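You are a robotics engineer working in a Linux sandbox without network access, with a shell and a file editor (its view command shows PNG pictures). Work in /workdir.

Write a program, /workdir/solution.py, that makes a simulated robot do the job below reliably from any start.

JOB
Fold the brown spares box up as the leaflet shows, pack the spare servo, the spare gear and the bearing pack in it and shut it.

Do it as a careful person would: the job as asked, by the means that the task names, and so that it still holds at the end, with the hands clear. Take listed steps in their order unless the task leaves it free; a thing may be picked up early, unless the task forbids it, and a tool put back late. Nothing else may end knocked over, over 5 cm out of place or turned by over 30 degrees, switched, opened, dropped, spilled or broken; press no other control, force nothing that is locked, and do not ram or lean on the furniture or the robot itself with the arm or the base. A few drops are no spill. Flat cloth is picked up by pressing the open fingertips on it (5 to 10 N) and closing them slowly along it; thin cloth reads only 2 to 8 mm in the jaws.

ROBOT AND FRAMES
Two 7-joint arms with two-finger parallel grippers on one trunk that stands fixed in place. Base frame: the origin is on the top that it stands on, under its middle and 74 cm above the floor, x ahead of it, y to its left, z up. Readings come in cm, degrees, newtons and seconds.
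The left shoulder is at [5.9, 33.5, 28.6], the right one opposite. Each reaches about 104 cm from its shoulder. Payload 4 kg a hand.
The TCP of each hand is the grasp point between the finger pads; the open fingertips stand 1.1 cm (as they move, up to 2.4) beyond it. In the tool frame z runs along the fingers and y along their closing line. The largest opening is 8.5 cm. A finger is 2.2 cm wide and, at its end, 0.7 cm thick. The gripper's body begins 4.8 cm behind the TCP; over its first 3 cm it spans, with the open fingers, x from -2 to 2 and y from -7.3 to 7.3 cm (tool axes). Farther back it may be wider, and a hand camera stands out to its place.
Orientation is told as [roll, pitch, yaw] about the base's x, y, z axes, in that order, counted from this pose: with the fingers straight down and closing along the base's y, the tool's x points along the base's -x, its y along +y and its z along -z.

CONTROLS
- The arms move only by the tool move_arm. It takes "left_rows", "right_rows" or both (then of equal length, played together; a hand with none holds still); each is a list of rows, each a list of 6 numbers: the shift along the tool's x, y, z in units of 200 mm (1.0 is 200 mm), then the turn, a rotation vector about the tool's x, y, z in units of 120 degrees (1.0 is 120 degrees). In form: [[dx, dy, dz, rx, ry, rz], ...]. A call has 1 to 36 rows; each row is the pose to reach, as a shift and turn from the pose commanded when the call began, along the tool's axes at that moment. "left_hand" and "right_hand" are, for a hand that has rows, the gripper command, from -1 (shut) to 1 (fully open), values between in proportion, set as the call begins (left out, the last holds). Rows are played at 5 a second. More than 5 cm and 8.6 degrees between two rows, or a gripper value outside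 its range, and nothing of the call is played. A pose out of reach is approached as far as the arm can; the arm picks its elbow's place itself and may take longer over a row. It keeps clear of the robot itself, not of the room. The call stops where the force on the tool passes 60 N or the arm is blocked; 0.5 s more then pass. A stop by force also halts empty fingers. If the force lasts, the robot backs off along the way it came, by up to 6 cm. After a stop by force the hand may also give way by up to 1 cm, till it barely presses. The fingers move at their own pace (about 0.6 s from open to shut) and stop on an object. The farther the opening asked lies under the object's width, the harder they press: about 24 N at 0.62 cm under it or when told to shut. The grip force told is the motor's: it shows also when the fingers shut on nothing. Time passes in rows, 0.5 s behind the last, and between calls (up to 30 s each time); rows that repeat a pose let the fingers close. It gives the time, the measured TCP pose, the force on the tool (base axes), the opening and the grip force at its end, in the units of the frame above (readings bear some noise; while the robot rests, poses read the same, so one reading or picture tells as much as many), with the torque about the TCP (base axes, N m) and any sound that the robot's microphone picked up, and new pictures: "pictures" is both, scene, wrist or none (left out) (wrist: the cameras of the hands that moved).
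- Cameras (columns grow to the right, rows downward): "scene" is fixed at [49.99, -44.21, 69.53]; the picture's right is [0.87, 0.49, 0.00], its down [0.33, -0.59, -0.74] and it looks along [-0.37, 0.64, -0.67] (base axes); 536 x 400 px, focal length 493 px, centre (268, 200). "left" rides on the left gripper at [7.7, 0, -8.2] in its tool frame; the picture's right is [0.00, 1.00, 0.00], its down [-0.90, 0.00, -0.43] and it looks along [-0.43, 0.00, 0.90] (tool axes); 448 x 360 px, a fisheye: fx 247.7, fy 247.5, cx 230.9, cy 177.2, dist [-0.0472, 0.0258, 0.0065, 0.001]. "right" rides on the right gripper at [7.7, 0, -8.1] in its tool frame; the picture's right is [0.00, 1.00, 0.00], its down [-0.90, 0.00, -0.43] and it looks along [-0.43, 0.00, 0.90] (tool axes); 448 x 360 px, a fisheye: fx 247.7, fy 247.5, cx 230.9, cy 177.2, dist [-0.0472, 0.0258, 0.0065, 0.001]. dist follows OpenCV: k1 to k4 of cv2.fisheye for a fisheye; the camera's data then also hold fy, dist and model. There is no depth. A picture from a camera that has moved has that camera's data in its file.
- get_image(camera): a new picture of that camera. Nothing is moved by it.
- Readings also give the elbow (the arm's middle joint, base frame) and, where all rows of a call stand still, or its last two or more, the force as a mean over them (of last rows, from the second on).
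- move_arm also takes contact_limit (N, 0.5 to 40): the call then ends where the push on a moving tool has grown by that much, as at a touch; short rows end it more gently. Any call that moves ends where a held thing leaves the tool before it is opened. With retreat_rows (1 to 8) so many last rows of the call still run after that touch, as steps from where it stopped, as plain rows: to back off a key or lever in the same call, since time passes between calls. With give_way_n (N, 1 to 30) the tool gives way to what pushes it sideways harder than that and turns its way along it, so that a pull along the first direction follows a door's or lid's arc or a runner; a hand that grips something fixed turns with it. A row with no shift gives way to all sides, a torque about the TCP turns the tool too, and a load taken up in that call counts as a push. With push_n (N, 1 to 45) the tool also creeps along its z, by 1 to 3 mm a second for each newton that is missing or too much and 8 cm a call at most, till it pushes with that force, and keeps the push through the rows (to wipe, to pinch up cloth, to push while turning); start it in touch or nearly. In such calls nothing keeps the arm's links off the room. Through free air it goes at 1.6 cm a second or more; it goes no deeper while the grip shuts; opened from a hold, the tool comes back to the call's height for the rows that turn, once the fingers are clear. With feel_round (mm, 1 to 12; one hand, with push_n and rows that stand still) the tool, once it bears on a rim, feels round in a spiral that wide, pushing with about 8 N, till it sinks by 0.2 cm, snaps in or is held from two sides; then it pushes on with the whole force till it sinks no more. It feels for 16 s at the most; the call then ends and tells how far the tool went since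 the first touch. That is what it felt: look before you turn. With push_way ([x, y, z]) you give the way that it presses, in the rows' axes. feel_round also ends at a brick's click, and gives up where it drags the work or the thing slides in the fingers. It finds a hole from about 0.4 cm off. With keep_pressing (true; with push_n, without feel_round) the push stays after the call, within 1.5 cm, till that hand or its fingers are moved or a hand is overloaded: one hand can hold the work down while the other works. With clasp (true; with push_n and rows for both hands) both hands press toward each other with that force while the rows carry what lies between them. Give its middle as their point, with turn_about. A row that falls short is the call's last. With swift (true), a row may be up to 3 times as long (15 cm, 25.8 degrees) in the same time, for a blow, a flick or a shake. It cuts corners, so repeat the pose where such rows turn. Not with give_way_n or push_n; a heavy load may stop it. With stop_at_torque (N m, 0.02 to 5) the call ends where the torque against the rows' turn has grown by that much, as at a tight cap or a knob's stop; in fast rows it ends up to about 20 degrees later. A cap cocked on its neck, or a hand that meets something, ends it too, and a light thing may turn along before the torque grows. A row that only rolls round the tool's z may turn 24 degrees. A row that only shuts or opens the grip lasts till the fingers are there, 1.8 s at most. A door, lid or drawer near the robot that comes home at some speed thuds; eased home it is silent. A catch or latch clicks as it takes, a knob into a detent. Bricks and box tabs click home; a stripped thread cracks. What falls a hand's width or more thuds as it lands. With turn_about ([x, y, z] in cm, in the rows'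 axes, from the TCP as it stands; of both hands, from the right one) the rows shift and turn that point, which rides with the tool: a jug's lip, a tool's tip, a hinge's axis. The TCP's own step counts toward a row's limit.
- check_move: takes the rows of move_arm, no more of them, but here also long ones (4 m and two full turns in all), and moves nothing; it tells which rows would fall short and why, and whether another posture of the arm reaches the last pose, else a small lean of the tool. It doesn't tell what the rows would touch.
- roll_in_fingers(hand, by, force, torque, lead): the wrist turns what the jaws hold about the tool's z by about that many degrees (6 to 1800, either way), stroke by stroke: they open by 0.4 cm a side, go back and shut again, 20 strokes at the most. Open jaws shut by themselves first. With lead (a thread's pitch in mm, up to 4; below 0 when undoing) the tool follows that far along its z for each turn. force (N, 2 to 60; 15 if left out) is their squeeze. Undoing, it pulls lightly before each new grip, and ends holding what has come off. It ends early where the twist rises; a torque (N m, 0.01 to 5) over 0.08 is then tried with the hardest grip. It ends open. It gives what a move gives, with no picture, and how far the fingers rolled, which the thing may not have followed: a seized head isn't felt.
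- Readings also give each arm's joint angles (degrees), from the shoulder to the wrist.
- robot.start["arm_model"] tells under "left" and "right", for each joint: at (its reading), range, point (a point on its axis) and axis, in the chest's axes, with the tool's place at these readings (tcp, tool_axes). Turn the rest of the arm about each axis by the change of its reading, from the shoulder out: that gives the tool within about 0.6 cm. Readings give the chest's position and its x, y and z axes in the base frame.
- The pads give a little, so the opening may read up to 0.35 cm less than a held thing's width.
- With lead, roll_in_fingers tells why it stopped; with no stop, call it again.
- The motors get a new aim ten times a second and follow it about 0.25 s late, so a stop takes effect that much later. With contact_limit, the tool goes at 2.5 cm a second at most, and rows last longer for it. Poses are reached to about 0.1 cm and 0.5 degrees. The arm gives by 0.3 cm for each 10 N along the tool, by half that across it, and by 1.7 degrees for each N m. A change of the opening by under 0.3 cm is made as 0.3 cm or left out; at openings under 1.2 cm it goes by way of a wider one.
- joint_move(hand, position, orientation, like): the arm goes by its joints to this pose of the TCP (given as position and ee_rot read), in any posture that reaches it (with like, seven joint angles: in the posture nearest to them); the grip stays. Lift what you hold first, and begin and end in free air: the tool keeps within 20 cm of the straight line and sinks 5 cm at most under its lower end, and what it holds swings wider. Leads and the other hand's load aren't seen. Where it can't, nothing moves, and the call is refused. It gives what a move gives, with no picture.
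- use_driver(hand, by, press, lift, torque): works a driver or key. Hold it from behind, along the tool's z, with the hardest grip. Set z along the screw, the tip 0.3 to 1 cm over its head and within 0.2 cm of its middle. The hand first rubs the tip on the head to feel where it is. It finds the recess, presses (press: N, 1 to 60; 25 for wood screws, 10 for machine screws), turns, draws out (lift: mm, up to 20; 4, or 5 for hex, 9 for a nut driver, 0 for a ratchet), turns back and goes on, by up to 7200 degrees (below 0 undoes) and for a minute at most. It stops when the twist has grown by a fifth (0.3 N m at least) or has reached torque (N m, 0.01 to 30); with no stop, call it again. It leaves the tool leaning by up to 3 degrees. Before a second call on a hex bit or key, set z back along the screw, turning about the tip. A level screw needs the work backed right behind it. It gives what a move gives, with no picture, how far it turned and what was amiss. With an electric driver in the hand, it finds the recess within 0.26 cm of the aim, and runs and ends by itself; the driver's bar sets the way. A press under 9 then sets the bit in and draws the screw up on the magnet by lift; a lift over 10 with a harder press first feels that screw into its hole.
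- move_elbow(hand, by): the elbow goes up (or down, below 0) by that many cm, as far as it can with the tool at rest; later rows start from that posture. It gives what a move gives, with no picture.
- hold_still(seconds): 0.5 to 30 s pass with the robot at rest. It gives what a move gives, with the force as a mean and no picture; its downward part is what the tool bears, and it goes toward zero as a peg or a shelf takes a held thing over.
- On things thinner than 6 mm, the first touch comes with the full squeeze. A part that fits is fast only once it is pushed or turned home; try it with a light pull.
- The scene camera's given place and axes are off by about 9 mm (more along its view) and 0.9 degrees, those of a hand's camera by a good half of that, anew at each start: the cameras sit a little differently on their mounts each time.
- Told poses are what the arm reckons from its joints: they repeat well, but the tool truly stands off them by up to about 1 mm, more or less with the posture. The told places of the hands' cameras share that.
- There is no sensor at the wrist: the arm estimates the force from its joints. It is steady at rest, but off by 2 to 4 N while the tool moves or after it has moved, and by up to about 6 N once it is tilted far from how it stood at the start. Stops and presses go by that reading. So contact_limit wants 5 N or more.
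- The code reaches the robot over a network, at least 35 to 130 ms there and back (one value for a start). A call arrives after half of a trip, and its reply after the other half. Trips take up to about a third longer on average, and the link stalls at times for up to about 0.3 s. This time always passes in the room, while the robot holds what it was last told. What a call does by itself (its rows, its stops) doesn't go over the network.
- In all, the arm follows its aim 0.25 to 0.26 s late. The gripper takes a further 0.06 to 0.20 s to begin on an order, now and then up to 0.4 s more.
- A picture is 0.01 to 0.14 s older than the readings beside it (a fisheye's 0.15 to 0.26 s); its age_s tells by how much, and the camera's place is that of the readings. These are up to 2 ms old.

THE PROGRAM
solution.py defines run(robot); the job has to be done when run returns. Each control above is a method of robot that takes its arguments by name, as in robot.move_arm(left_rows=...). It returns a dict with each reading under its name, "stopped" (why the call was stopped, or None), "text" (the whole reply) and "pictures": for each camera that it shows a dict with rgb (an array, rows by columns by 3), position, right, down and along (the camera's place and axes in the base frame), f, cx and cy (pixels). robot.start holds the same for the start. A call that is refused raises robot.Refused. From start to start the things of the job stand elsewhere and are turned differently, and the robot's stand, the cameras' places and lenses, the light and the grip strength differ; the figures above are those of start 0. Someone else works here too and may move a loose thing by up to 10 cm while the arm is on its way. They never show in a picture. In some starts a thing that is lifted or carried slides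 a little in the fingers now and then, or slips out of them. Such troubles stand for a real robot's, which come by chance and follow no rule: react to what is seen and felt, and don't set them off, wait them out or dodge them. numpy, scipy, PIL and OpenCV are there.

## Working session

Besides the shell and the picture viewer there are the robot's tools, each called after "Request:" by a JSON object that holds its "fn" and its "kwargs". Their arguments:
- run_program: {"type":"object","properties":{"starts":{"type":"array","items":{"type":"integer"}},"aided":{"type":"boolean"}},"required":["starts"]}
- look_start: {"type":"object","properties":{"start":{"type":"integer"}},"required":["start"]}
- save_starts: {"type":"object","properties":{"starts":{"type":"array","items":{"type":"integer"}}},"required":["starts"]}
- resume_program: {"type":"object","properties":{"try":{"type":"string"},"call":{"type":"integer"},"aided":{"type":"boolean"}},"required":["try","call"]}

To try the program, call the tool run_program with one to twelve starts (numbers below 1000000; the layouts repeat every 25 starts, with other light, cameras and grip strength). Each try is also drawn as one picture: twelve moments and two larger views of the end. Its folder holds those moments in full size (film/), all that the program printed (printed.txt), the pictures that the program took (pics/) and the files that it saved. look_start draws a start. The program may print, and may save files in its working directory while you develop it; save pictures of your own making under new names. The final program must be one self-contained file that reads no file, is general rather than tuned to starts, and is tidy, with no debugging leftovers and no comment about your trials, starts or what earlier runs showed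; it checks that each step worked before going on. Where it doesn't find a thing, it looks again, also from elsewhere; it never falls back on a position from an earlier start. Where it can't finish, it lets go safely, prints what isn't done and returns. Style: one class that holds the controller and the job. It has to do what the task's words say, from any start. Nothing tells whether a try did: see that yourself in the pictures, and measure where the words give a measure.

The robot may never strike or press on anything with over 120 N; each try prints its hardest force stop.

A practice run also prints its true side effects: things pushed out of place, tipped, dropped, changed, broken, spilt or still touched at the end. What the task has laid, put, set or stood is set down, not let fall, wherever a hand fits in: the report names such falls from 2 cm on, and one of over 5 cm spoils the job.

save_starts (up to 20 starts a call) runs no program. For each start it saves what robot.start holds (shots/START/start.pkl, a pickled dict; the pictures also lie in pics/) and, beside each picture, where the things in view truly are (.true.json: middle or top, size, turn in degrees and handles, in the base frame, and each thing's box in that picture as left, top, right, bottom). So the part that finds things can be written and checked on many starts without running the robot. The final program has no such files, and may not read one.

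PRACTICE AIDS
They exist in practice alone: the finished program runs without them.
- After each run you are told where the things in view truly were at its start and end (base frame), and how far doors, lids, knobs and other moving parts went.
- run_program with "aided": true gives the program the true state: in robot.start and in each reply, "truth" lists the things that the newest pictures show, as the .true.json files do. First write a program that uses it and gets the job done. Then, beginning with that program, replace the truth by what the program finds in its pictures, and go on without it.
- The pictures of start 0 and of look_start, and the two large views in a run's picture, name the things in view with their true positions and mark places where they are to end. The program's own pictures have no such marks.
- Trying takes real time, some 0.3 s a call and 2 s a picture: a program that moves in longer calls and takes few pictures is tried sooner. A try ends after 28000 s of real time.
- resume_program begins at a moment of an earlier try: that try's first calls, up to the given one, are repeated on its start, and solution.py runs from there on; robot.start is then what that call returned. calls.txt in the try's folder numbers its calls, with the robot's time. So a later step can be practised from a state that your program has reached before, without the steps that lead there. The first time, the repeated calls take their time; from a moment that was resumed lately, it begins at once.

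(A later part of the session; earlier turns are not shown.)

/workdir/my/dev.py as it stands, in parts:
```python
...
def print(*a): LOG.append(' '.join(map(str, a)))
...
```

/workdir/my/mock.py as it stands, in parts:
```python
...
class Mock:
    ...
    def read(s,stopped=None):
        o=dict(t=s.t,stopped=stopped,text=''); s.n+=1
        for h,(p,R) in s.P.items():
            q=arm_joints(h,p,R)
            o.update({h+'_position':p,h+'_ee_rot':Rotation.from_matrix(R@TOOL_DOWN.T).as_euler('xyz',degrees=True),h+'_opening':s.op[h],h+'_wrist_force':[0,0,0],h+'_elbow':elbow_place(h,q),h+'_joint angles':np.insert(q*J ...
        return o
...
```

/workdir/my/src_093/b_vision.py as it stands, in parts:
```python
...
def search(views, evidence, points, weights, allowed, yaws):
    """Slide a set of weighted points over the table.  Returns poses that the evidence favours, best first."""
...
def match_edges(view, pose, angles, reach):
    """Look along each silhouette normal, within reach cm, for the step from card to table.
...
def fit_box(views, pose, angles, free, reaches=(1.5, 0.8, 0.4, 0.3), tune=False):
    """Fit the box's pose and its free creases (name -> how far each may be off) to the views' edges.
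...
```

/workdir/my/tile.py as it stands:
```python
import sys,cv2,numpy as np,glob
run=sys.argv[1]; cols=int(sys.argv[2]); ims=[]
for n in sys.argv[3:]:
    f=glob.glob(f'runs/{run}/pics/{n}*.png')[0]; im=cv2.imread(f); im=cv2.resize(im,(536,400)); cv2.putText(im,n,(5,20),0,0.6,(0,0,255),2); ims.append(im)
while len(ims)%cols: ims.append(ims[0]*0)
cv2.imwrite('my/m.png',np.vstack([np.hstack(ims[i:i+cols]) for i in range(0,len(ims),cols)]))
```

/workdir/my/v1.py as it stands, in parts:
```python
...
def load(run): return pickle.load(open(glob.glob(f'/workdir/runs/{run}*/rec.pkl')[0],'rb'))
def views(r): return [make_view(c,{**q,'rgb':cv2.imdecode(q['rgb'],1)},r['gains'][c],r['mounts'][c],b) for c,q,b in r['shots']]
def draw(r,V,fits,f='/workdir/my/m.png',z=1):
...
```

```bash
cd /workdir && cat my/dev.py | cut -c1-220
```

```text
# ---- dev only
import pickle, time, base64, zlib, traceback
np.set_printoptions(suppress=True, linewidth=200, precision=1)
USE_TRUTH = False
REC = []; LOG = []; _print = print
def print(*a): LOG.append(' '.join(map(str, a)))
def gapinfo(o):
    B = []
    for h in HANDS:
        R = Rotation.from_euler('xyz', o[h + '_ee_rot'], degrees=True).as_matrix() @ TOOL_DOWN; p = np.array(o[h + '_position'])
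        B.append((arm_balls(h, p, R, o[h + '_opening'], np.array(o[h + '_elbow'])), arm_balls(h, p, R, o[h + '_opening'])))
    g = cdist(B[0][0][0], B[1][0][0]) - B[0][0][1][:, None] - B[1][0][1]; i, j = np.unravel_index(np.argmin(g), g.shape)
    return f'gap {g.min():.1f} balls {i} {j} model {ball_gap(B[0][1], B[1][1]):.1f} j3 {o["left_joint angles"][2]} {o["right_joint angles"][2]}'
class Spy:
    def __init__(s, robot):
        s._r = robot; s.start = robot.start; s.Refused = robot.Refused; s.n = 0; s.T = {}; s.fresh = set(); s.note(robot.start)
    def note(s, o):
        for t in o.get('truth', []): s.T[t['name']] = t; s.fresh.add(t['name'])
    def __getattr__(s, k):
        f = getattr(s._r, k)
        def g(**a):
            s.n += 1; o = f(**a); s.note(o); t = o.get('text', '')
            for l in t.split('\n'):
                if 'heard' in l: print('   ', s.n, l[:100])
                if 'out of reach' in l and k != 'move_elbow': print('   ', s.n, 'SHORT', l[:200])
            st = o.get('stopped')
            if 'other arm' in t and k != 'check_move': print('    NOTE', gapinfo(o))
            if st and 'as was asked' not in st: print('   ', s.n, 'STOP', st[:150])
            return o
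        return g
    def box(s):
        t = s.T.get('brown spares box')
        if t is None: return None, {}
        return np.array([*t['centre'][:2], t['yaw']]), {n[17:]: t['now'] for n, t in s.T.items() if 'now' in t and n in s.fresh and n.startswith('brown')}
def short(n): return ''.join(x[0] for x in n.split()) if ' ' in n else n
def wrapm(name, fn):
    old = getattr(BoxPacker, name); setattr(BoxPacker, name, lambda s, *a, **k: fn(old, s, *a, **k))
def _shoot(old, s, *a, **k):
    s.robot.fresh = set(); out = old(s, *a, **k); s.shots = out
    if len(out) == 3: s.first = out
    return out
wrapm('shoot', _shoot)
def _look(old, s, step=None, likely=True):
    prior = (s.pose.copy(), dict(s.angles)); names = ENOUGH.get(step, ()); n0 = s.robot.n
    try: stayed = old(s, step, likely)
    finally:
        p, A = s.robot.box()
        REC.append(dict(shots=[(c, {**q, 'rgb': cv2.imencode('.jpg', q['rgb'], [1, 97])[1]}, b) for c, q, b in s.first], prior=prior, step=step, truth=(p, A), gains=s.gains, mounts=dict(s.mounts), table=s.table,
                        items={n: s.robot.T.get(n) for n in ITEMS}, n=s.robot.n))
    if not likely: print('  NOTE unlikely')
    if s.has_moved(prior[0], s.pose): print('  NOTE box moved', s.robot.n, prior[0], s.pose)
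    if s.robot.n > n0 + 4: print('  NOTE look took', s.robot.n - n0, 'calls')
    if p is not None:
        d = wrap(s.pose - p)
        if step or np.abs(d) @ [1, 1, .2] > 0.5:
            print('  look', s.robot.n, p, 'err', d.round(2).tolist(), s.robot.T['brown spares box']['tilt'] or '', {short(k): (round(float(s.angles.get(k, 0))), round(v)) for k, v in A.items() if k in names or abs(v - s.
    elif step: print('  look', s.robot.n, s.pose, {short(k): round(float(s.angles.get(k, 0))) for k in names})
    return stayed
wrapm('look', _look)
def _cal(old, s, views):
    ok = old(s, views); p, _ = s.robot.box()
    if not ok or p is not None and np.abs(wrap(s.pose - p)) @ [1, 1, .2] > 0.6: print('  calibrate', ok, s.pose, p)
    return ok
wrapm('calibrate', _cal)
def _plan(old, s):
    t = time.time(); old(s); o = ''; last = None
    for p in s.plan:
        if last is None or (p.pose != last).any(): o += f' | {p.pose.round()}'
        last = p.pose; o += f" {short(p.name)}:{p.cost:.0f}"
    print('plan', s.pose.round(), f'{time.time() - t:.0f}s', o)
wrapm('make_plan', _plan)
def _tow(old, s, goal):
    a = s.pose; old(s, goal); print('  tow', s.robot.n, a.round(), '->', s.pose, 'goal', goal.pose.round())
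wrapm('tow', _tow)
def _carry(old, s, name, *a):
    p = s.items[name]; r = old(s, name, *a); t = s.robot.T.get(name)
    print('  carry', s.robot.n, name, p.round(), '->', s.items[name], r, t and (t['centre'], t['tilt'])); return r
wrapm('carry', _carry)
KEYS = ('gains', 'mounts', 'table', 'pose', 'angles', 'items', 'packed', 'done', 'plan')
STATES = {}
def keep(s):
    STATES[s.robot.n + getattr(s, 'n0', 0)] = pickle.dumps(({k: getattr(s, k) for k in KEYS}, ROOM, s.position, s.turn))
def _fold(old, s, attempt):
    keep(s); print(f'== {s.robot.n + getattr(s, "n0", 0)} {s.plan[0].name} t={s.reading["t"]:.0f}'); r = old(s, attempt)
    if not r[1]: print('  FAILED', r[0])
    return r
def _engage(old, s):
    hand, i, k = old(s); st = s.steps[s.plan[0].name]; f = lambda v: ' '.join(f'{x:.1f}' for x in v)
    print('  by', hand, 'x', f(st.work.turns[i, 0][:, 0]), 'z', f(st.work.turns[i, 0][:, 2]), 'hold', f(st.hold.places[k, -1]), 'z', f(st.hold.turns[k, 0][:, 2])); return hand, i, k
wrapm('engage', _engage)
wrapm('fold_next', _fold)
def _pack(old, s, name):
    keep(s); print(f'== {s.robot.n + getattr(s, "n0", 0)} pack {name}'); return old(s, name)
wrapm('pack', _pack)
def _over(old, s, hand, seconds):
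    old(s, hand, seconds)
    if VERBOSE: print('  top', hand, s.force(hand))
wrapm('overbend', _over)
VERBOSE = False
ROOM = None; _rd = room_distances
def room_distances(*a):
    global ROOM
    ROOM = a; return _rd(*a)
def dev_run(robot, body, state=None):
    global ROOM
    b = BoxPacker(Spy(robot)); t0 = time.time()
    if state:
        b.n0, blob = state; d, ROOM, b.position, b.turn = pickle.loads(zlib.decompress(base64.b64decode(blob))); b.__dict__.update(d); b.room = _rd(*ROOM)
    try: body(b); print('FINISHED'); _print('FINISHED')
    except Exception as e:
        print('UNFINISHED', repr(e), b.robot.n, [f'{f.name}:{f.lineno}' for f in traceback.extract_tb(e.__traceback__) if f.name[0] not in '<_'][2:]); _print(LOG[-1][:300])
    finally:
        print(f't={b.reading["t"]:.0f} calls={b.robot.n} real={time.time() - t0:.0f}')
        open('log.txt', 'w').write('\n'.join(LOG) + '\n'); pickle.dump(REC, open('rec.pkl', 'wb')); pickle.dump(STATES, open('states.pkl', 'wb'))
def rd(s, h, tag='', cams=()):
    u = spin(Z, s.pose[2]); p, R = s.measured(h); s.robot.fresh = set()
    for c in cams: s.robot.get_image(camera=c)
    q, A = s.robot.box(); o = ''
    if cams:
        o = f"box {to_local(s.pose, [*q[:2], 0])[:2].round(1).tolist()} " + str({short(k): round(v) for k, v in A.items() if abs(v - s.seen.get(k, -9)) > 1.5 and (k in s.seen or abs(v) > 2)}).replace("'", '')
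        s.seen.update({k: v for k, v in A.items() if abs(v - s.seen.get(k, -9)) > 1.5})
    print(tag, 'tip', to_local(s.pose, p + TIP * R[:, 2]).round(2).tolist(), 'lag', ((s.position[h] - p) @ u).round(2).tolist(), 'F', s.force(h) @ u, o)
BoxPacker.seen = {}
def _feel(old, s, hand, place, outward, force):
    r = old(s, hand, place, outward, force); p = s.measured(hand)[0]
    e = float((p - place) @ outward + EDGE_GAP)
    print('  edge', r, round(e, 2), 'lag', round(float((p - s.position[hand]) @ outward), 2), 'z', round(float((p - place)[2]), 2), 'F', round(float(s.force(hand) @ outward), 1), round(float(s.force(hand)[2]), 1), 'NOTE'
wrapm('feel_edge', _feel)
def _hold(old, s, hand, place, way, force):
    r = old(s, hand, place, way, force); u = spin(Z, s.pose[2]); o = ''
    if HOLDLOG:
        s.robot.get_image(camera='scene'); q, _ = s.robot.box()
        if q is not None: o = f'box {to_local(s.pose, [*q[:2], 0])[:2].round(2).tolist()} {wrap(q[2] - s.pose[2]):.1f}'
    print('  hold', 'NOTE none' if r is None else (r @ u)[:2].round(2).tolist(), s.force(hand) @ u, o); return r
wrapm('take_hold', _hold)
HOLDLOG = False
def _nudge(old, s, name):
    p = s.items[name]; r = old(s, name); t = s.robot.T.get(name)
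    print('  NOTE nudge', s.robot.n, name, p.round(), '->', s.items[name], r, t and (t['centre'], t['tilt'])); return r
wrapm('nudge', _nudge)
def _seek(old, s, name):
    print('  NOTE seek', s.robot.n, name); old(s, name)
wrapm('seek_item', _seek)
def _roll(old, s, hand, places):
    s.peak = 0; r = old(s, hand, places); print('  roll', r, 'peak', round(s.peak), 'NOTE' if s.peak > 25 or not r else ''); return r
wrapm('roll_over', _roll)
def _play(old, s, hand, *a, **k):
    r = old(s, hand, *a, **k); s.peak = max(getattr(s, 'peak', 0), s.force(hand)[2]); return r
wrapm('play', _play)
def _settle(old, s, hand, twist=None):
    if twist is None: print('  NOTE unwind', s.robot.n, hand, s.reading[hand + '_joint angles'], s.posture(hand, *s.measured(hand)))
    old(s, hand, twist or 0.0)
wrapm('settle_posture', _settle)
def _hover(old, s, name, *a):
    p = s.items[name]; r = old(s, name, *a)
    if not r: print('  NOTE hover', s.robot.n, name, p, s.items[name])
    return r
wrapm('hover', _hover)
```

```bash
cd /workdir && python my/tile.py 098_start46 3 012_left 013_right 014_scene 019_left 055_left 057_scene; cp my/m.png my/m2.png; python my/tile.py 098_start49 3 537_left 538_right 539_scene 564_left 565_right 566_scene
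```

```text
(no output)
```

View /workdir/my/m2.png

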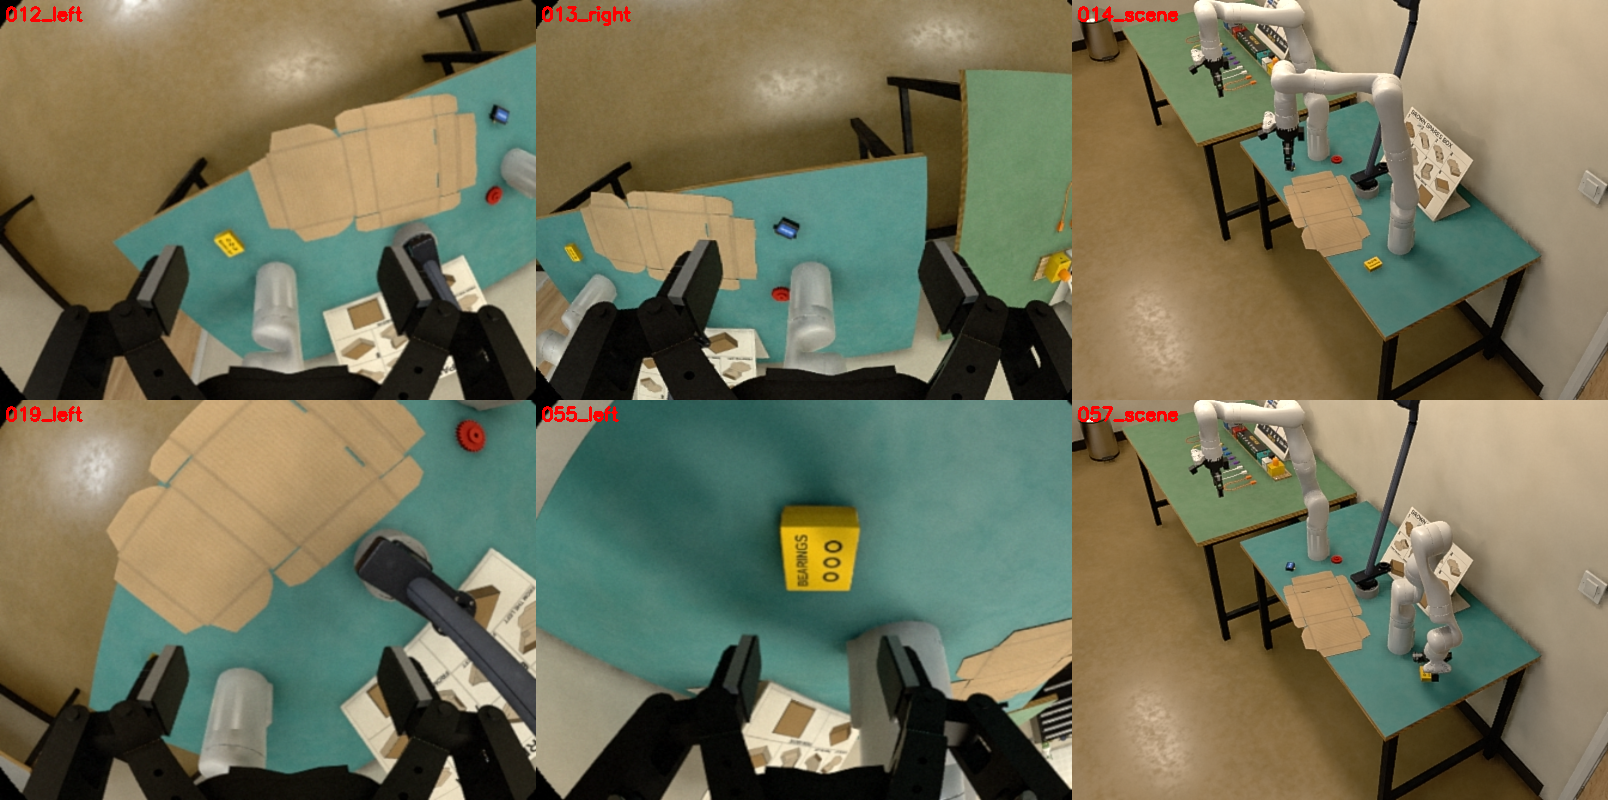

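View /workdir/my/m.png

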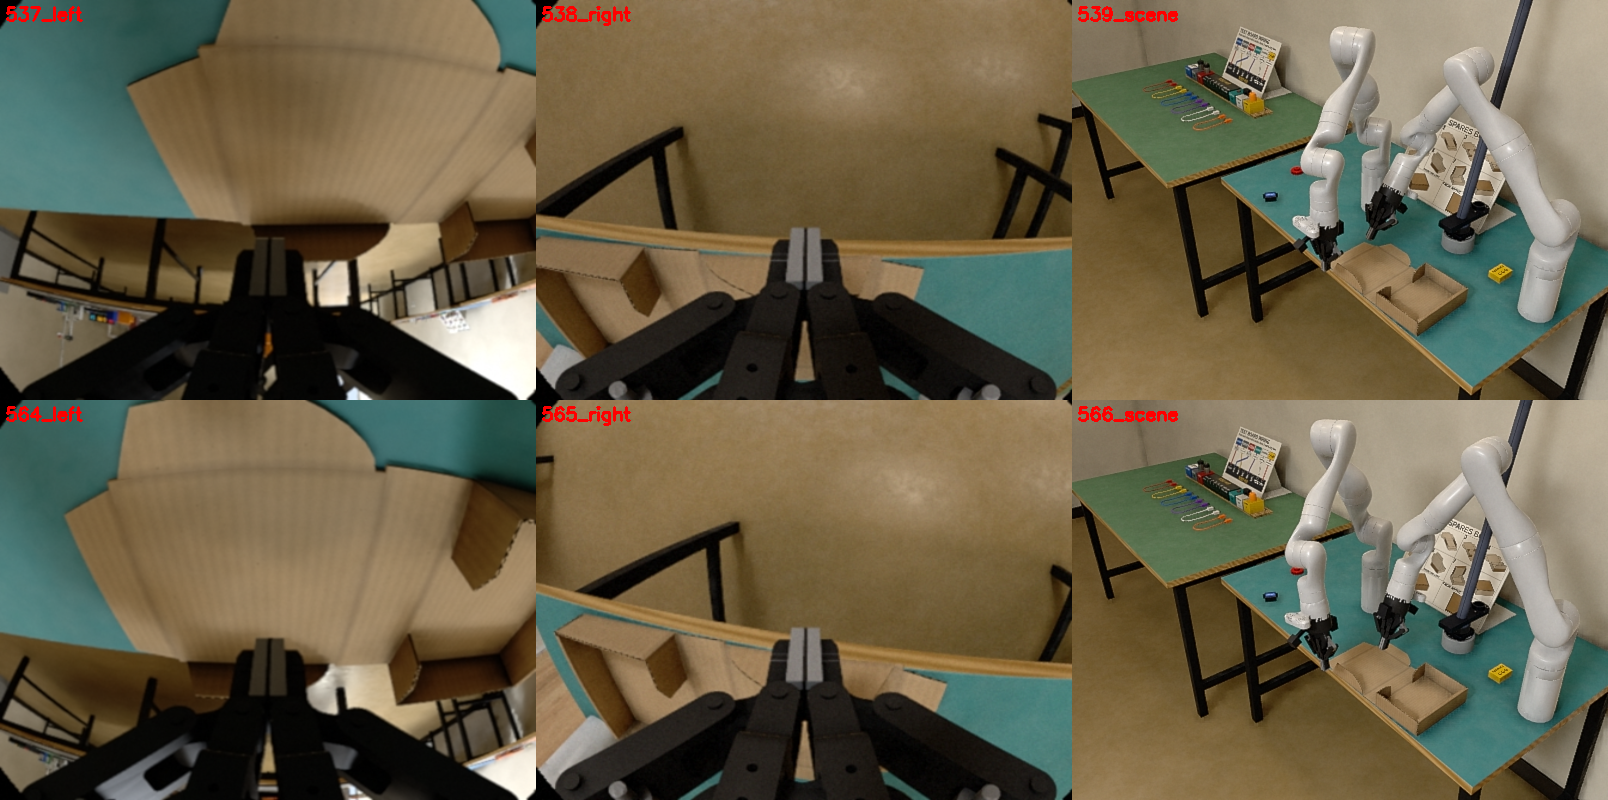

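```bash
cd /workdir && cat my/v16.py | head -50; cat my/off.py | head -40
```

```text
exec(open('/workdir/my/v1.py').read().split("if __name__")[0])
ims=[]
for run,n,cam,at in [('085_start9',17,'right',(22,-60.8)),('085_start12',44,'scene',(27.6,-49.3)),('089_start40',38,'right',(24.8,-49.8)),('085_start6',336,'right',(30.1,-33.9)),('085_start9',-1,None,None),('081_start5',-1,None,None),('081_start7',-1,None,None),('085_start6',-1,None,None)]:
    for r in load(run)[::2]:
        if n>0 and r['n']!=n: continue
        V=views(r); T=r['items']['spare servo']; hit=False
        for v,(c,q,b) in zip(V,r['shots']):
            if n>0 and c!=cam: continue
            if n<0:
                ps=[p for p,d in sightings([v],'spare servo',r['table'],True) if 1.5<np.linalg.norm(p[:2]-T['centre'][:2])<3]
                if not ps or c=='scene': continue
                at=ps[0][:2]
            x,y=project(v,np.array([*at,1.0])).astype(int)+60
            im=cv2.copyMakeBorder(cv2.imdecode(q['rgb'],1)[...,::-1],60,60,60,60,0); m=np.pad(v.colours['grey']|v.colours['spare servo'],60); h=np.pad(v.hidden,60)
            a=im[y-50:y+50,x-50:x+50].copy(); b2=a.copy(); b2[m[y-50:y+50,x-50:x+50]]=(255,0,255); b2[h[y-50:y+50,x-50:x+50]]//=2
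            ims.append(cv2.resize(np.hstack([a,b2]),None,fx=2,fy=2)); hit=True; break
        if hit: break
while len(ims)%4: ims.append(ims[0]*0)
cv2.imwrite('my/m.png',np.vstack([np.hstack(ims[i:i+4]) for i in range(0,len(ims),4)]))
import pickle,time,json,glob
src=open('/workdir/solution.py').read(); exec(src)
class Fake:
    def __init__(s,n): s.start=pickle.load(open(f'/workdir/shots/{n}/start.pkl','rb'))
def true_things(n):
    T={}
    for f in glob.glob(f'/workdir/shots/{n}/pics/*.true.json'):
        for t in json.load(open(f))['things']: T[t['name']]=t
    return T
np.set_printoptions(suppress=True,linewidth=200,precision=2)

def survey_views(n,out,last):
    G={c:colour_gains([p for k,p in out if k==c]) for c in('scene','left','right')}
    b=BoxPacker(Fake(n)); V=[]
    for i,(c,p) in enumerate(out):
        if i==3:
            b.reading=dict(last)
            for h in HANDS: b.reading[h+'_ee_rot']=[0,0,0]
        if i==5: b.reading=last
        B=[post_balls()]+[b.standing_balls(h) for h in HANDS]
        V.append(make_view(c,p,G[c],np.zeros(6),[np.concatenate(x) for x in zip(*B)]))
    return V
```

```bash
cd /workdir && cat my/v1.py | cut -c1-260 | head -40; cat > my/w1.py <<'E'
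exec(open('/workdir/my/v1.py').read().split("if __name__")[0])
R=load('098_start46')
for r in R[:1]+R[3:6]+R[20:22]:
    V=views(r); p,A=r['truth']; ang={**r['prior'][1],**A}
    print(r['n'],{c:m.round(1).tolist() for c,m in r['mounts'].items()})
    for v in V:
        (e,_,_,_),m=match_edges(v,p,ang,0.3); (e2,_,_,_),m2=match_edges(v,p,ang,1.5); print('   ',v.camera,len(e),len(m),'|',len(e2),len(m2))
    f=fit_box(V,p,ang,{}); print('   fit',f.pose-p,sum(f.found.values()),sum(f.missing.values()),f.doubt)
E
python my/w1.py | cut -c1-220
```

```text
import sys,glob,pickle; sys.path.insert(0,'/workdir')
exec(''.join(open(f).read() for f in sorted(glob.glob('/workdir/src/*.py'))))
np.set_printoptions(suppress=True, linewidth=200, precision=1)
sh=lambda n:''.join(x[0] for x in n.split())
def load(run): return pickle.load(open(glob.glob(f'/workdir/runs/{run}*/rec.pkl')[0],'rb'))
def views(r): return [make_view(c,{**q,'rgb':cv2.imdecode(q['rgb'],1)},r['gains'][c],r['mounts'][c],b) for c,q,b in r['shots']]
def draw(r,V,fits,f='/workdir/my/m.png',z=1):
    out=[]
    for v,(c,q,b) in zip(V,r['shots']):
        im=cv2.imdecode(q['rgb'],1)[...,::-1].copy(); im=cv2.resize(im,None,fx=z,fy=z)
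        for (pose,ang),col in zip(fits,[(0,255,0),(0,0,255),(255,0,0)]):
            for p in project(v,folded(pose,ang,RIM_PANEL,RIM_POINT)): 
                if np.abs(p).max()<2000: cv2.circle(im,tuple(int(x) for x in (p+.5)*z),1,col,-1)
        out.append(cv2.copyMakeBorder(im,0,int(400*z)-im.shape[0],0,0,0))
    cv2.imwrite(f,np.hstack(out))
if __name__=='__main__':
  for r in load(sys.argv[1]):
    if not r['outcome']: continue
    V=views(r); pose,A=r['prior']; O=r['outcome']; o=''
    for a in ({**A,**O},A):
        f=fit_box(V,pose,a,dict.fromkeys(O,12.))
        o+=f" | {merit(f)} "+' '.join(f"{sh(k)}={f.angles[k]:.0f}~{f.doubt[k]:.0f}+{f.found[k]}-{f.missing[k]}" for k in list(O)[:3])
    print(r['n'],[round(r['truth'][1].get(k,-99)) for k in list(O)[:3]],o)
    if str(r['n']) in sys.argv[2:]: draw(r,V,[(r['truth'][0],{**A,**r['truth'][1]})])
53 {'left': [-0.3, 0.0, -0.5, 0.4, -0.1, 0.4], 'right': [-0.3, 0.2, -0.0, 0.4, -0.4, 0.5], 'scene': [0.1, 0.1, -0.5, 0.1, -0.6, -0.1]}
    left 75 0 | 75 0
    right 39 8 | 48 0
    scene 36 6 | 48 6
   fit [0.2 0.1 0.1] 152 6 {'x': np.float64(0.06321881727310266), 'y': np.float64(0.05911734395992904), 'yaw': np.float64(0.23661464499755566)}
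200 {'left': [-0.3, 0.0, -0.5, 0.3, -0.0, 0.4], 'right': [-0.5, 0.2, -0.0, 0.3, -0.4, 0.6], 'scene': [0.1, 0.1, -0.1, 0.2, -0.2, -0.0]}
    left 69 0 | 70 0
    right 64 4 | 68 0
    scene 30 61 | 32 61
   fit [ 0.1  0.  -0. ] 169 64 {'x': np.float64(0.03214814141708469), 'y': np.float64(0.04950973026156165), 'yaw': np.float64(0.16554630063319534)}
236 {'left': [-0.3, 0.0, -0.5, 0.3, -0.0, 0.4], 'right': [-0.5, 0.2, -0.0, 0.3, -0.4, 0.6], 'scene': [0.1, 0.1, -0.1, 0.2, -0.2, -0.0]}
    left 124 0 | 124 0
    right 68 0 | 75 0
    scene 21 69 | 23 69
   fit [ 0.   0.1 -0.1] 218 68 {'x': np.float64(0.027501734151554633), 'y': np.float64(0.05753178602264635), 'yaw': np.float64(0.14696747544746044)}
294 {'left': [-0.3, 0.0, -0.5, 0.3, -0.0, 0.4], 'right': [-0.5, 0.2, -0.0, 0.3, -0.4, 0.6], 'scene': [0.1, 0.1, -0.1, 0.2, -0.2, -0.0]}
    left 110 0 | 114 0
    right 42 1 | 51 0
    scene 19 79 | 23 79
   fit [-0.   0.  -0.7] 177 77 {'x': np.float64(0.03132036522015179), 'y': np.float64(0.058034272601268734), 'yaw': np.float64(0.13776909829070974)}
816 {'left': [-0.3, 0.0, -0.5, 0.3, -0.0, 0.4], 'right': [-0.5, 0.2, -0.0, 0.3, -0.4, 0.6], 'scene': [0.1, 0.1, -0.1, 0.2, -0.2, -0.0]}
    left 34 0 | 34 0
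    right 46 0 | 46 0
    scene 20 22 | 20 22
   fit [0.2 0.  0. ] 100 21 {'x': np.float64(0.09413771923061727), 'y': np.float64(0.06450538657105358), 'yaw': np.float64(0.3653172322673362)}
851 {'left': [-0.3, 0.0, -0.5, 0.3, -0.0, 0.4], 'right': [-0.5, 0.2, -0.0, 0.3, -0.4, 0.6], 'scene': [0.1, 0.1, -0.1, 0.2, -0.2, -0.0]}
    left 7 0 | 8 0
    right 34 0 | 42 0
    scene 23 12 | 27 12
   fit [-0.  -0.1 -1.2] 67 13 {'x': np.float64(0.20391200388598207), 'y': np.float64(0.11695640561436994), 'yaw': np.float64(0.8552697191435485)}
```

```bash
cd /workdir && cat > my/w1.py <<'E'
exec(open('/workdir/my/v1.py').read().split("if __name__")[0])
R=load('098_start46')
r=R[4]; V=views(r); print(r['gains'])
out=[]
for v,(c,q,b) in zip(V,r['shots']):
    im=cv2.imdecode(q['rgb'],1)[...,::-1].copy(); m=im.copy()//2
    m[v.colours['table']]=(255,200,0); m[v.colours['card']]=(0,120,255); m[v.hidden]//=2
    out.append(cv2.copyMakeBorder(np.vstack([im,m]),0,800-2*im.shape[0],0,0,0))
cv2.imwrite('my/m.png',np.hstack(out))
E
python my/w1.py | cut -c1-220
```

```text
{'left': array([1., 1., 1.]), 'right': array([1., 1., 1.]), 'scene': array([1., 1., 1.])}
```

View /workdir/my/m.png

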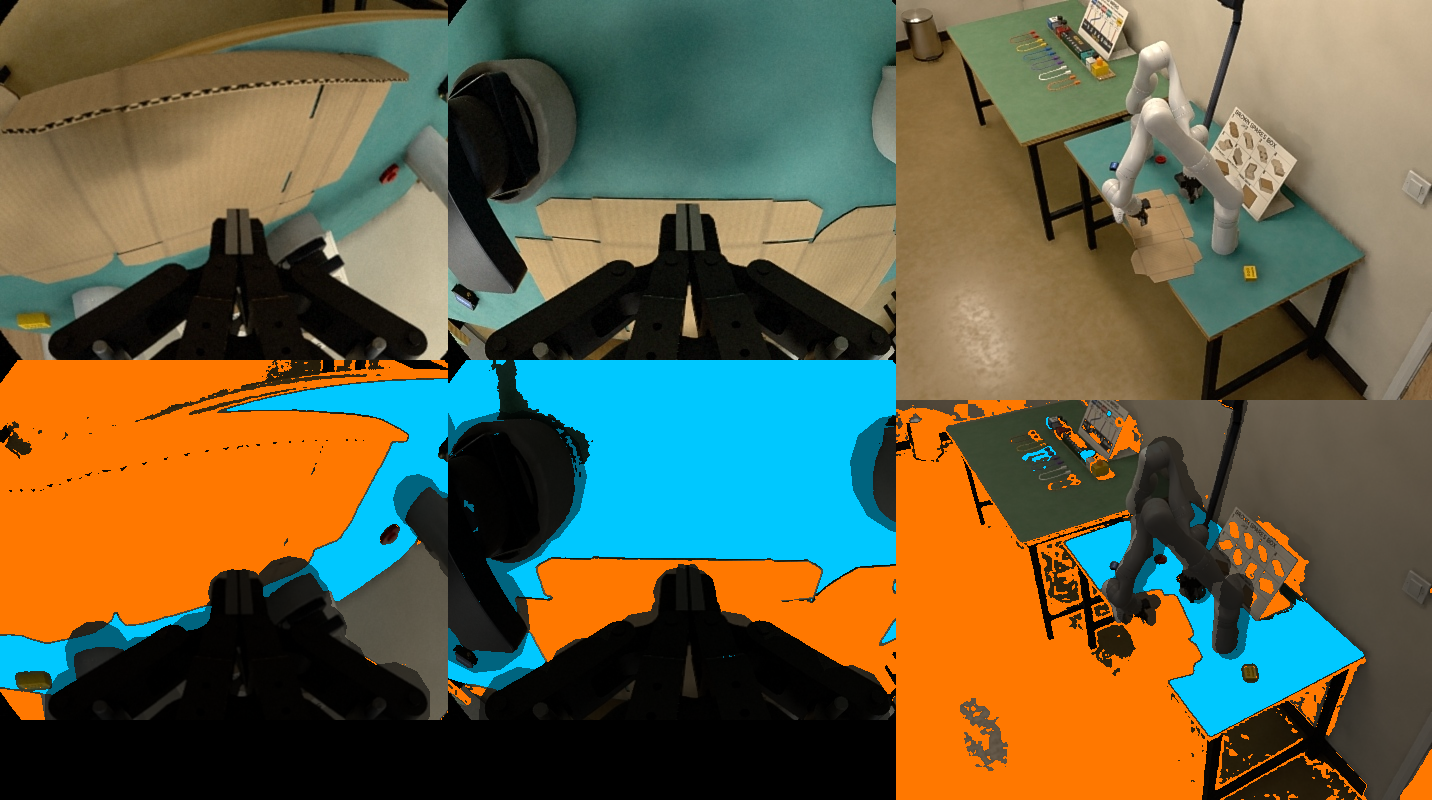

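```bash
cd /workdir && cat > my/w1.py <<'E'
exec(open('/workdir/my/v1.py').read().split("if __name__")[0])
R=load('098_start46')
r=R[4]; V=views(r); p,A=r['truth']
r['shots']=r['shots'][2:]; draw(r,V[2:],[(p,{**r['prior'][1],**A})],z=2.5); print(V[2].position,V[2].focal, V[2].axes[2])
E
python my/w1.py | cut -c1-220
```

```text
[ 99.6 144.7 160.1] [549.5 549.5] [-0.4 -0.6 -0.7]
```

View /workdir/my/m.png

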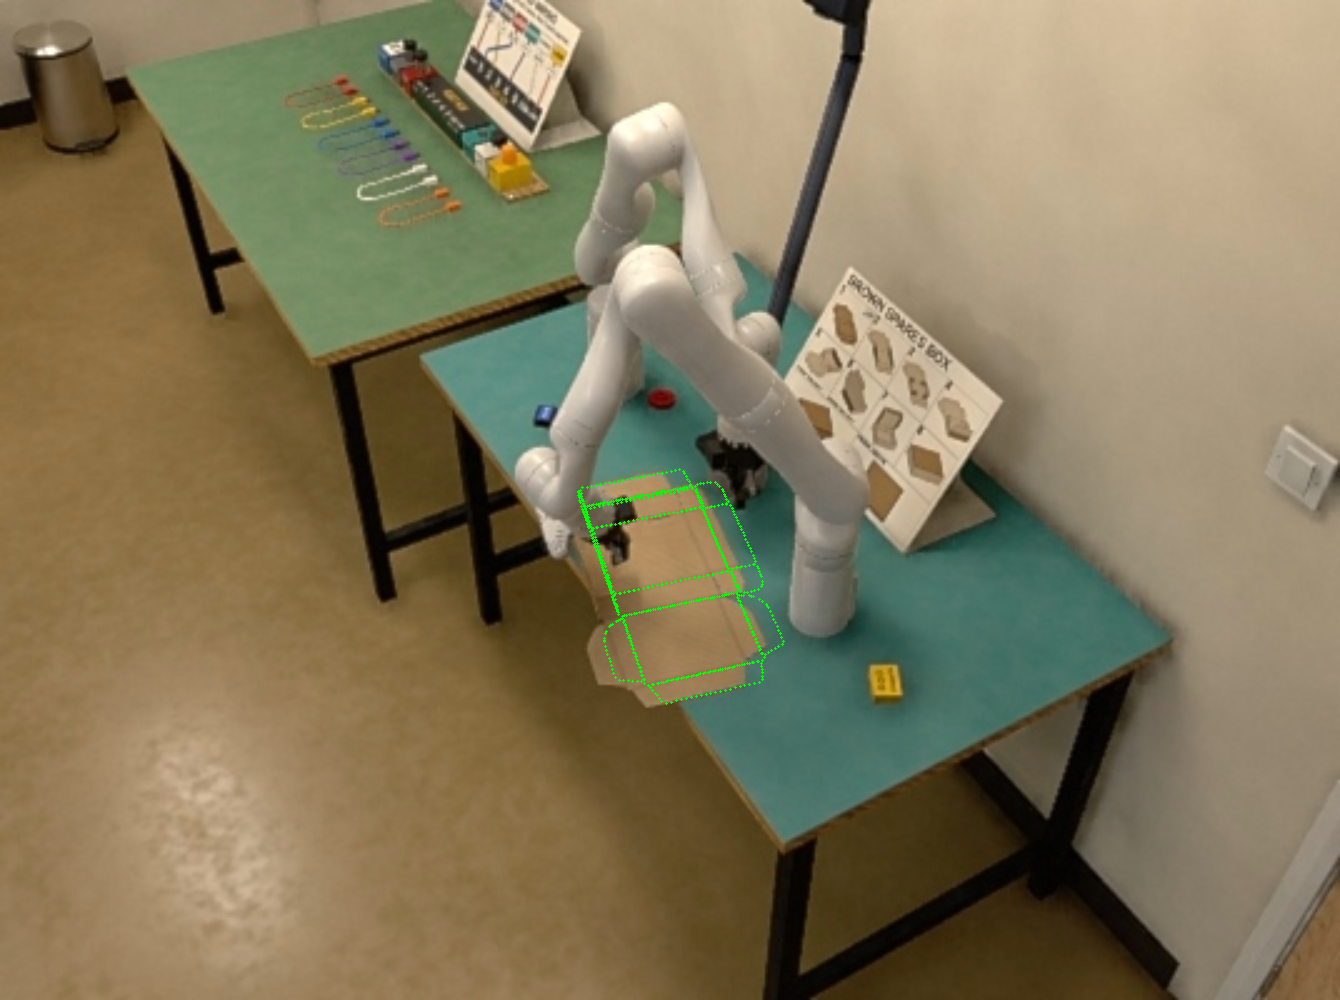

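```bash
cd /workdir && ls shots | sort -n | tr '\n' ' '; python - <<'E'
import glob,json,numpy as np,re
seen={}
for f in glob.glob('runs/*/pics/000_scene.json')+glob.glob('shots/*/pics/000_scene.json'):
    n=int(re.search(r'(?:start|shots/)(\d+)',f).group(1)); j=json.load(open(f)); j=j.get('camera_data',j)
    seen[n]=j
print(list(j.keys()))
for n in sorted(seen,key=lambda n:(n%25,n)):
    j=seen[n]; p=np.array(j['position']); print(n,p.round().astype(int).tolist(),round(j['f']),end=' | ')
E
```

```text
0 1 2 3 4 5 6 7 8 9 10 11 12 13 14 15 16 17 18 19 20 21 22 23 24 ['position', 'right', 'down', 'along', 'f', 'cx', 'cy', 'age_s']
0 [50, -44, 70] 493 | 25 [127, -121, 136] 550 | 1 [-56, 52, 95] 550 | 2 [-102, -56, 115] 550 | 27 [-80, -52, 143] 550 | 3 [43, 1, 103] 400 | 4 [90, -69, 72] 420 | 5 [-31, 44, 77] 411 | 6 [-58, 41, 108] 550 | 7 [65, -50, 64] 481 | 8 [101, 122, 67] 550 | 33 [103, 82, 39] 407 | 9 [76, 36, 63] 436 | 10 [-24, 58, 71] 431 | 11 [-77, -54, 80] 550 | 36 [-30, -23, 92] 424 | 12 [54, -6, 142] 547 | 13 [42, 27, 106] 486 | 14 [42, 87, 85] 370 | 39 [-83, 27, 147] 550 | 15 [75, 50, 65] 495 | 40 [111, 96, 113] 550 | 16 [80, 90, 68] 436 | 17 [111, -100, 82] 550 | 42 [59, -15, 109] 436 | 18 [-25, 57, 63] 484 | 43 [-10, 36, 93] 347 | 19 [49, -50, 80] 439 | 44 [67, -7, 138] 521 | 20 [-11, 33, 96] 330 | 45 [-11, 36, 92] 341 | 21 [71, 100, 144] 550 | 46 [100, 145, 160] 550 | 22 [96, -135, 116] 550 | 47 [87, -87, 32] 486 | 23 [-13, -24, 93] 456 | 48 [-67, -49, 91] 550 | 24 [45, 38, 81] 487 | 49 [112, 88, 102] 550 | 
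```

Request:
{"fn": "save_starts", "kwargs": {"starts": [100,101,102,103,104,105,106,107,108,109,110,111,112,113,114,115,116,117,118,119]}}

```text
shots/100: start.pkl, pics/000_scene.true.json, pics/000_right.true.json, pics/000_left.true.json
shots/101: start.pkl, pics/000_scene.true.json, pics/000_right.true.json, pics/000_left.true.json
shots/102: start.pkl, pics/000_scene.true.json, pics/000_right.true.json, pics/000_left.true.json
shots/103: start.pkl, pics/000_scene.true.json, pics/000_right.true.json, pics/000_left.true.json
shots/104: start.pkl, pics/000_scene.true.json, pics/000_right.true.json, pics/000_left.true.json
shots/105: start.pkl, pics/000_scene.true.json, pics/000_right.true.json, pics/000_left.true.json
shots/106: start.pkl, pics/000_scene.true.json, pics/000_right.true.json, pics/000_left.true.json
shots/107: start.pkl, pics/000_scene.true.json, pics/000_right.true.json, pics/000_left.true.json
shots/108: start.pkl, pics/000_scene.true.json, pics/000_right.true.json, pics/000_left.true.json
shots/109: start.pkl, pics/000_scene.true.json, pics/000_right.true.json, pics/000_left.true.json
shots/110: start.pkl, pics/000_scene.true.json, pics/000_right.true.json, pics/000_left.true.json
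shots/111: start.pkl, pics/000_scene.true.json, pics/000_right.true.json, pics/000_left.true.json
shots/112: start.pkl, pics/000_scene.true.json, pics/000_right.true.json, pics/000_left.true.json
shots/113: start.pkl, pics/000_scene.true.json, pics/000_right.true.json, pics/000_left.true.json
shots/114: start.pkl, pics/000_scene.true.json, pics/000_right.true.json, pics/000_left.true.json
shots/115: start.pkl, pics/000_scene.true.json, pics/000_right.true.json, pics/000_left.true.json
start 116: the simulator could not run this start; take another
shots/117: start.pkl, pics/000_scene.true.json, pics/000_right.true.json, pics/000_left.true.json
shots/118: start.pkl, pics/000_scene.true.json, pics/000_right.true.json, pics/000_left.true.json
shots/119: start.pkl, pics/000_scene.true.json, pics/000_right.true.json, pics/000_left.true.json
```

Request:
{"fn": "save_starts", "kwargs": {"starts": [120,121,122,123,124,125,126,127,128,129,130,131,132,133,134,135,136,137,138,139]}}

```text
shots/120: start.pkl, pics/000_scene.true.json, pics/000_right.true.json, pics/000_left.true.json
shots/121: start.pkl, pics/000_scene.true.json, pics/000_right.true.json, pics/000_left.true.json
shots/122: start.pkl, pics/000_scene.true.json, pics/000_right.true.json, pics/000_left.true.json
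shots/123: start.pkl, pics/000_scene.true.json, pics/000_right.true.json, pics/000_left.true.json
shots/124: start.pkl, pics/000_scene.true.json, pics/000_right.true.json, pics/000_left.true.json
shots/125: start.pkl, pics/000_scene.true.json, pics/000_right.true.json, pics/000_left.true.json
shots/126: start.pkl, pics/000_scene.true.json, pics/000_right.true.json, pics/000_left.true.json
shots/127: start.pkl, pics/000_scene.true.json, pics/000_right.true.json, pics/000_left.true.json
shots/128: start.pkl, pics/000_scene.true.json, pics/000_right.true.json, pics/000_left.true.json
shots/129: start.pkl, pics/000_scene.true.json, pics/000_right.true.json, pics/000_left.true.json
shots/130: start.pkl, pics/000_scene.true.json, pics/000_right.true.json, pics/000_left.true.json
shots/131: start.pkl, pics/000_scene.true.json, pics/000_right.true.json, pics/000_left.true.json
shots/132: start.pkl, pics/000_scene.true.json, pics/000_right.true.json, pics/000_left.true.json
shots/133: start.pkl, pics/000_scene.true.json, pics/000_right.true.json, pics/000_left.true.json
shots/134: start.pkl, pics/000_scene.true.json, pics/000_right.true.json, pics/000_left.true.json
shots/135: start.pkl, pics/000_scene.true.json, pics/000_right.true.json, pics/000_left.true.json
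shots/136: start.pkl, pics/000_scene.true.json, pics/000_right.true.json, pics/000_left.true.json
shots/137: start.pkl, pics/000_scene.true.json, pics/000_right.true.json, pics/000_left.true.json
shots/138: start.pkl, pics/000_scene.true.json, pics/000_right.true.json, pics/000_left.true.json
start 139: the simulator could not run this start; take another
```

Request:
{"fn": "save_starts", "kwargs": {"starts": [140,141,142,143,144,145,146,147,148,149,150,151,152,153,154,155,156,157,158,159]}}

```text
shots/140: start.pkl, pics/000_scene.true.json, pics/000_right.true.json, pics/000_left.true.json
shots/141: start.pkl, pics/000_scene.true.json, pics/000_right.true.json, pics/000_left.true.json
shots/142: start.pkl, pics/000_scene.true.json, pics/000_right.true.json, pics/000_left.true.json
shots/143: start.pkl, pics/000_scene.true.json, pics/000_right.true.json, pics/000_left.true.json
shots/144: start.pkl, pics/000_scene.true.json, pics/000_right.true.json, pics/000_left.true.json
shots/145: start.pkl, pics/000_scene.true.json, pics/000_right.true.json, pics/000_left.true.json
shots/146: start.pkl, pics/000_scene.true.json, pics/000_right.true.json, pics/000_left.true.json
shots/147: start.pkl, pics/000_scene.true.json, pics/000_right.true.json, pics/000_left.true.json
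shots/148: start.pkl, pics/000_scene.true.json, pics/000_right.true.json, pics/000_left.true.json
shots/149: start.pkl, pics/000_scene.true.json, pics/000_right.true.json, pics/000_left.true.json
shots/150: start.pkl, pics/000_scene.true.json, pics/000_right.true.json, pics/000_left.true.json
shots/151: start.pkl, pics/000_scene.true.json, pics/000_right.true.json, pics/000_left.true.json
shots/152: start.pkl, pics/000_scene.true.json, pics/000_right.true.json, pics/000_left.true.json
shots/153: start.pkl, pics/000_scene.true.json, pics/000_right.true.json, pics/000_left.true.json
shots/154: start.pkl, pics/000_scene.true.json, pics/000_right.true.json, pics/000_left.true.json
shots/155: start.pkl, pics/000_scene.true.json, pics/000_right.true.json, pics/000_left.true.json
shots/156: start.pkl, pics/000_scene.true.json, pics/000_right.true.json, pics/000_left.true.json
shots/157: start.pkl, pics/000_scene.true.json, pics/000_right.true.json, pics/000_left.true.json
shots/158: start.pkl, pics/000_scene.true.json, pics/000_right.true.json, pics/000_left.true.json
shots/159: start.pkl, pics/000_scene.true.json, pics/000_right.true.json, pics/000_left.true.json
```

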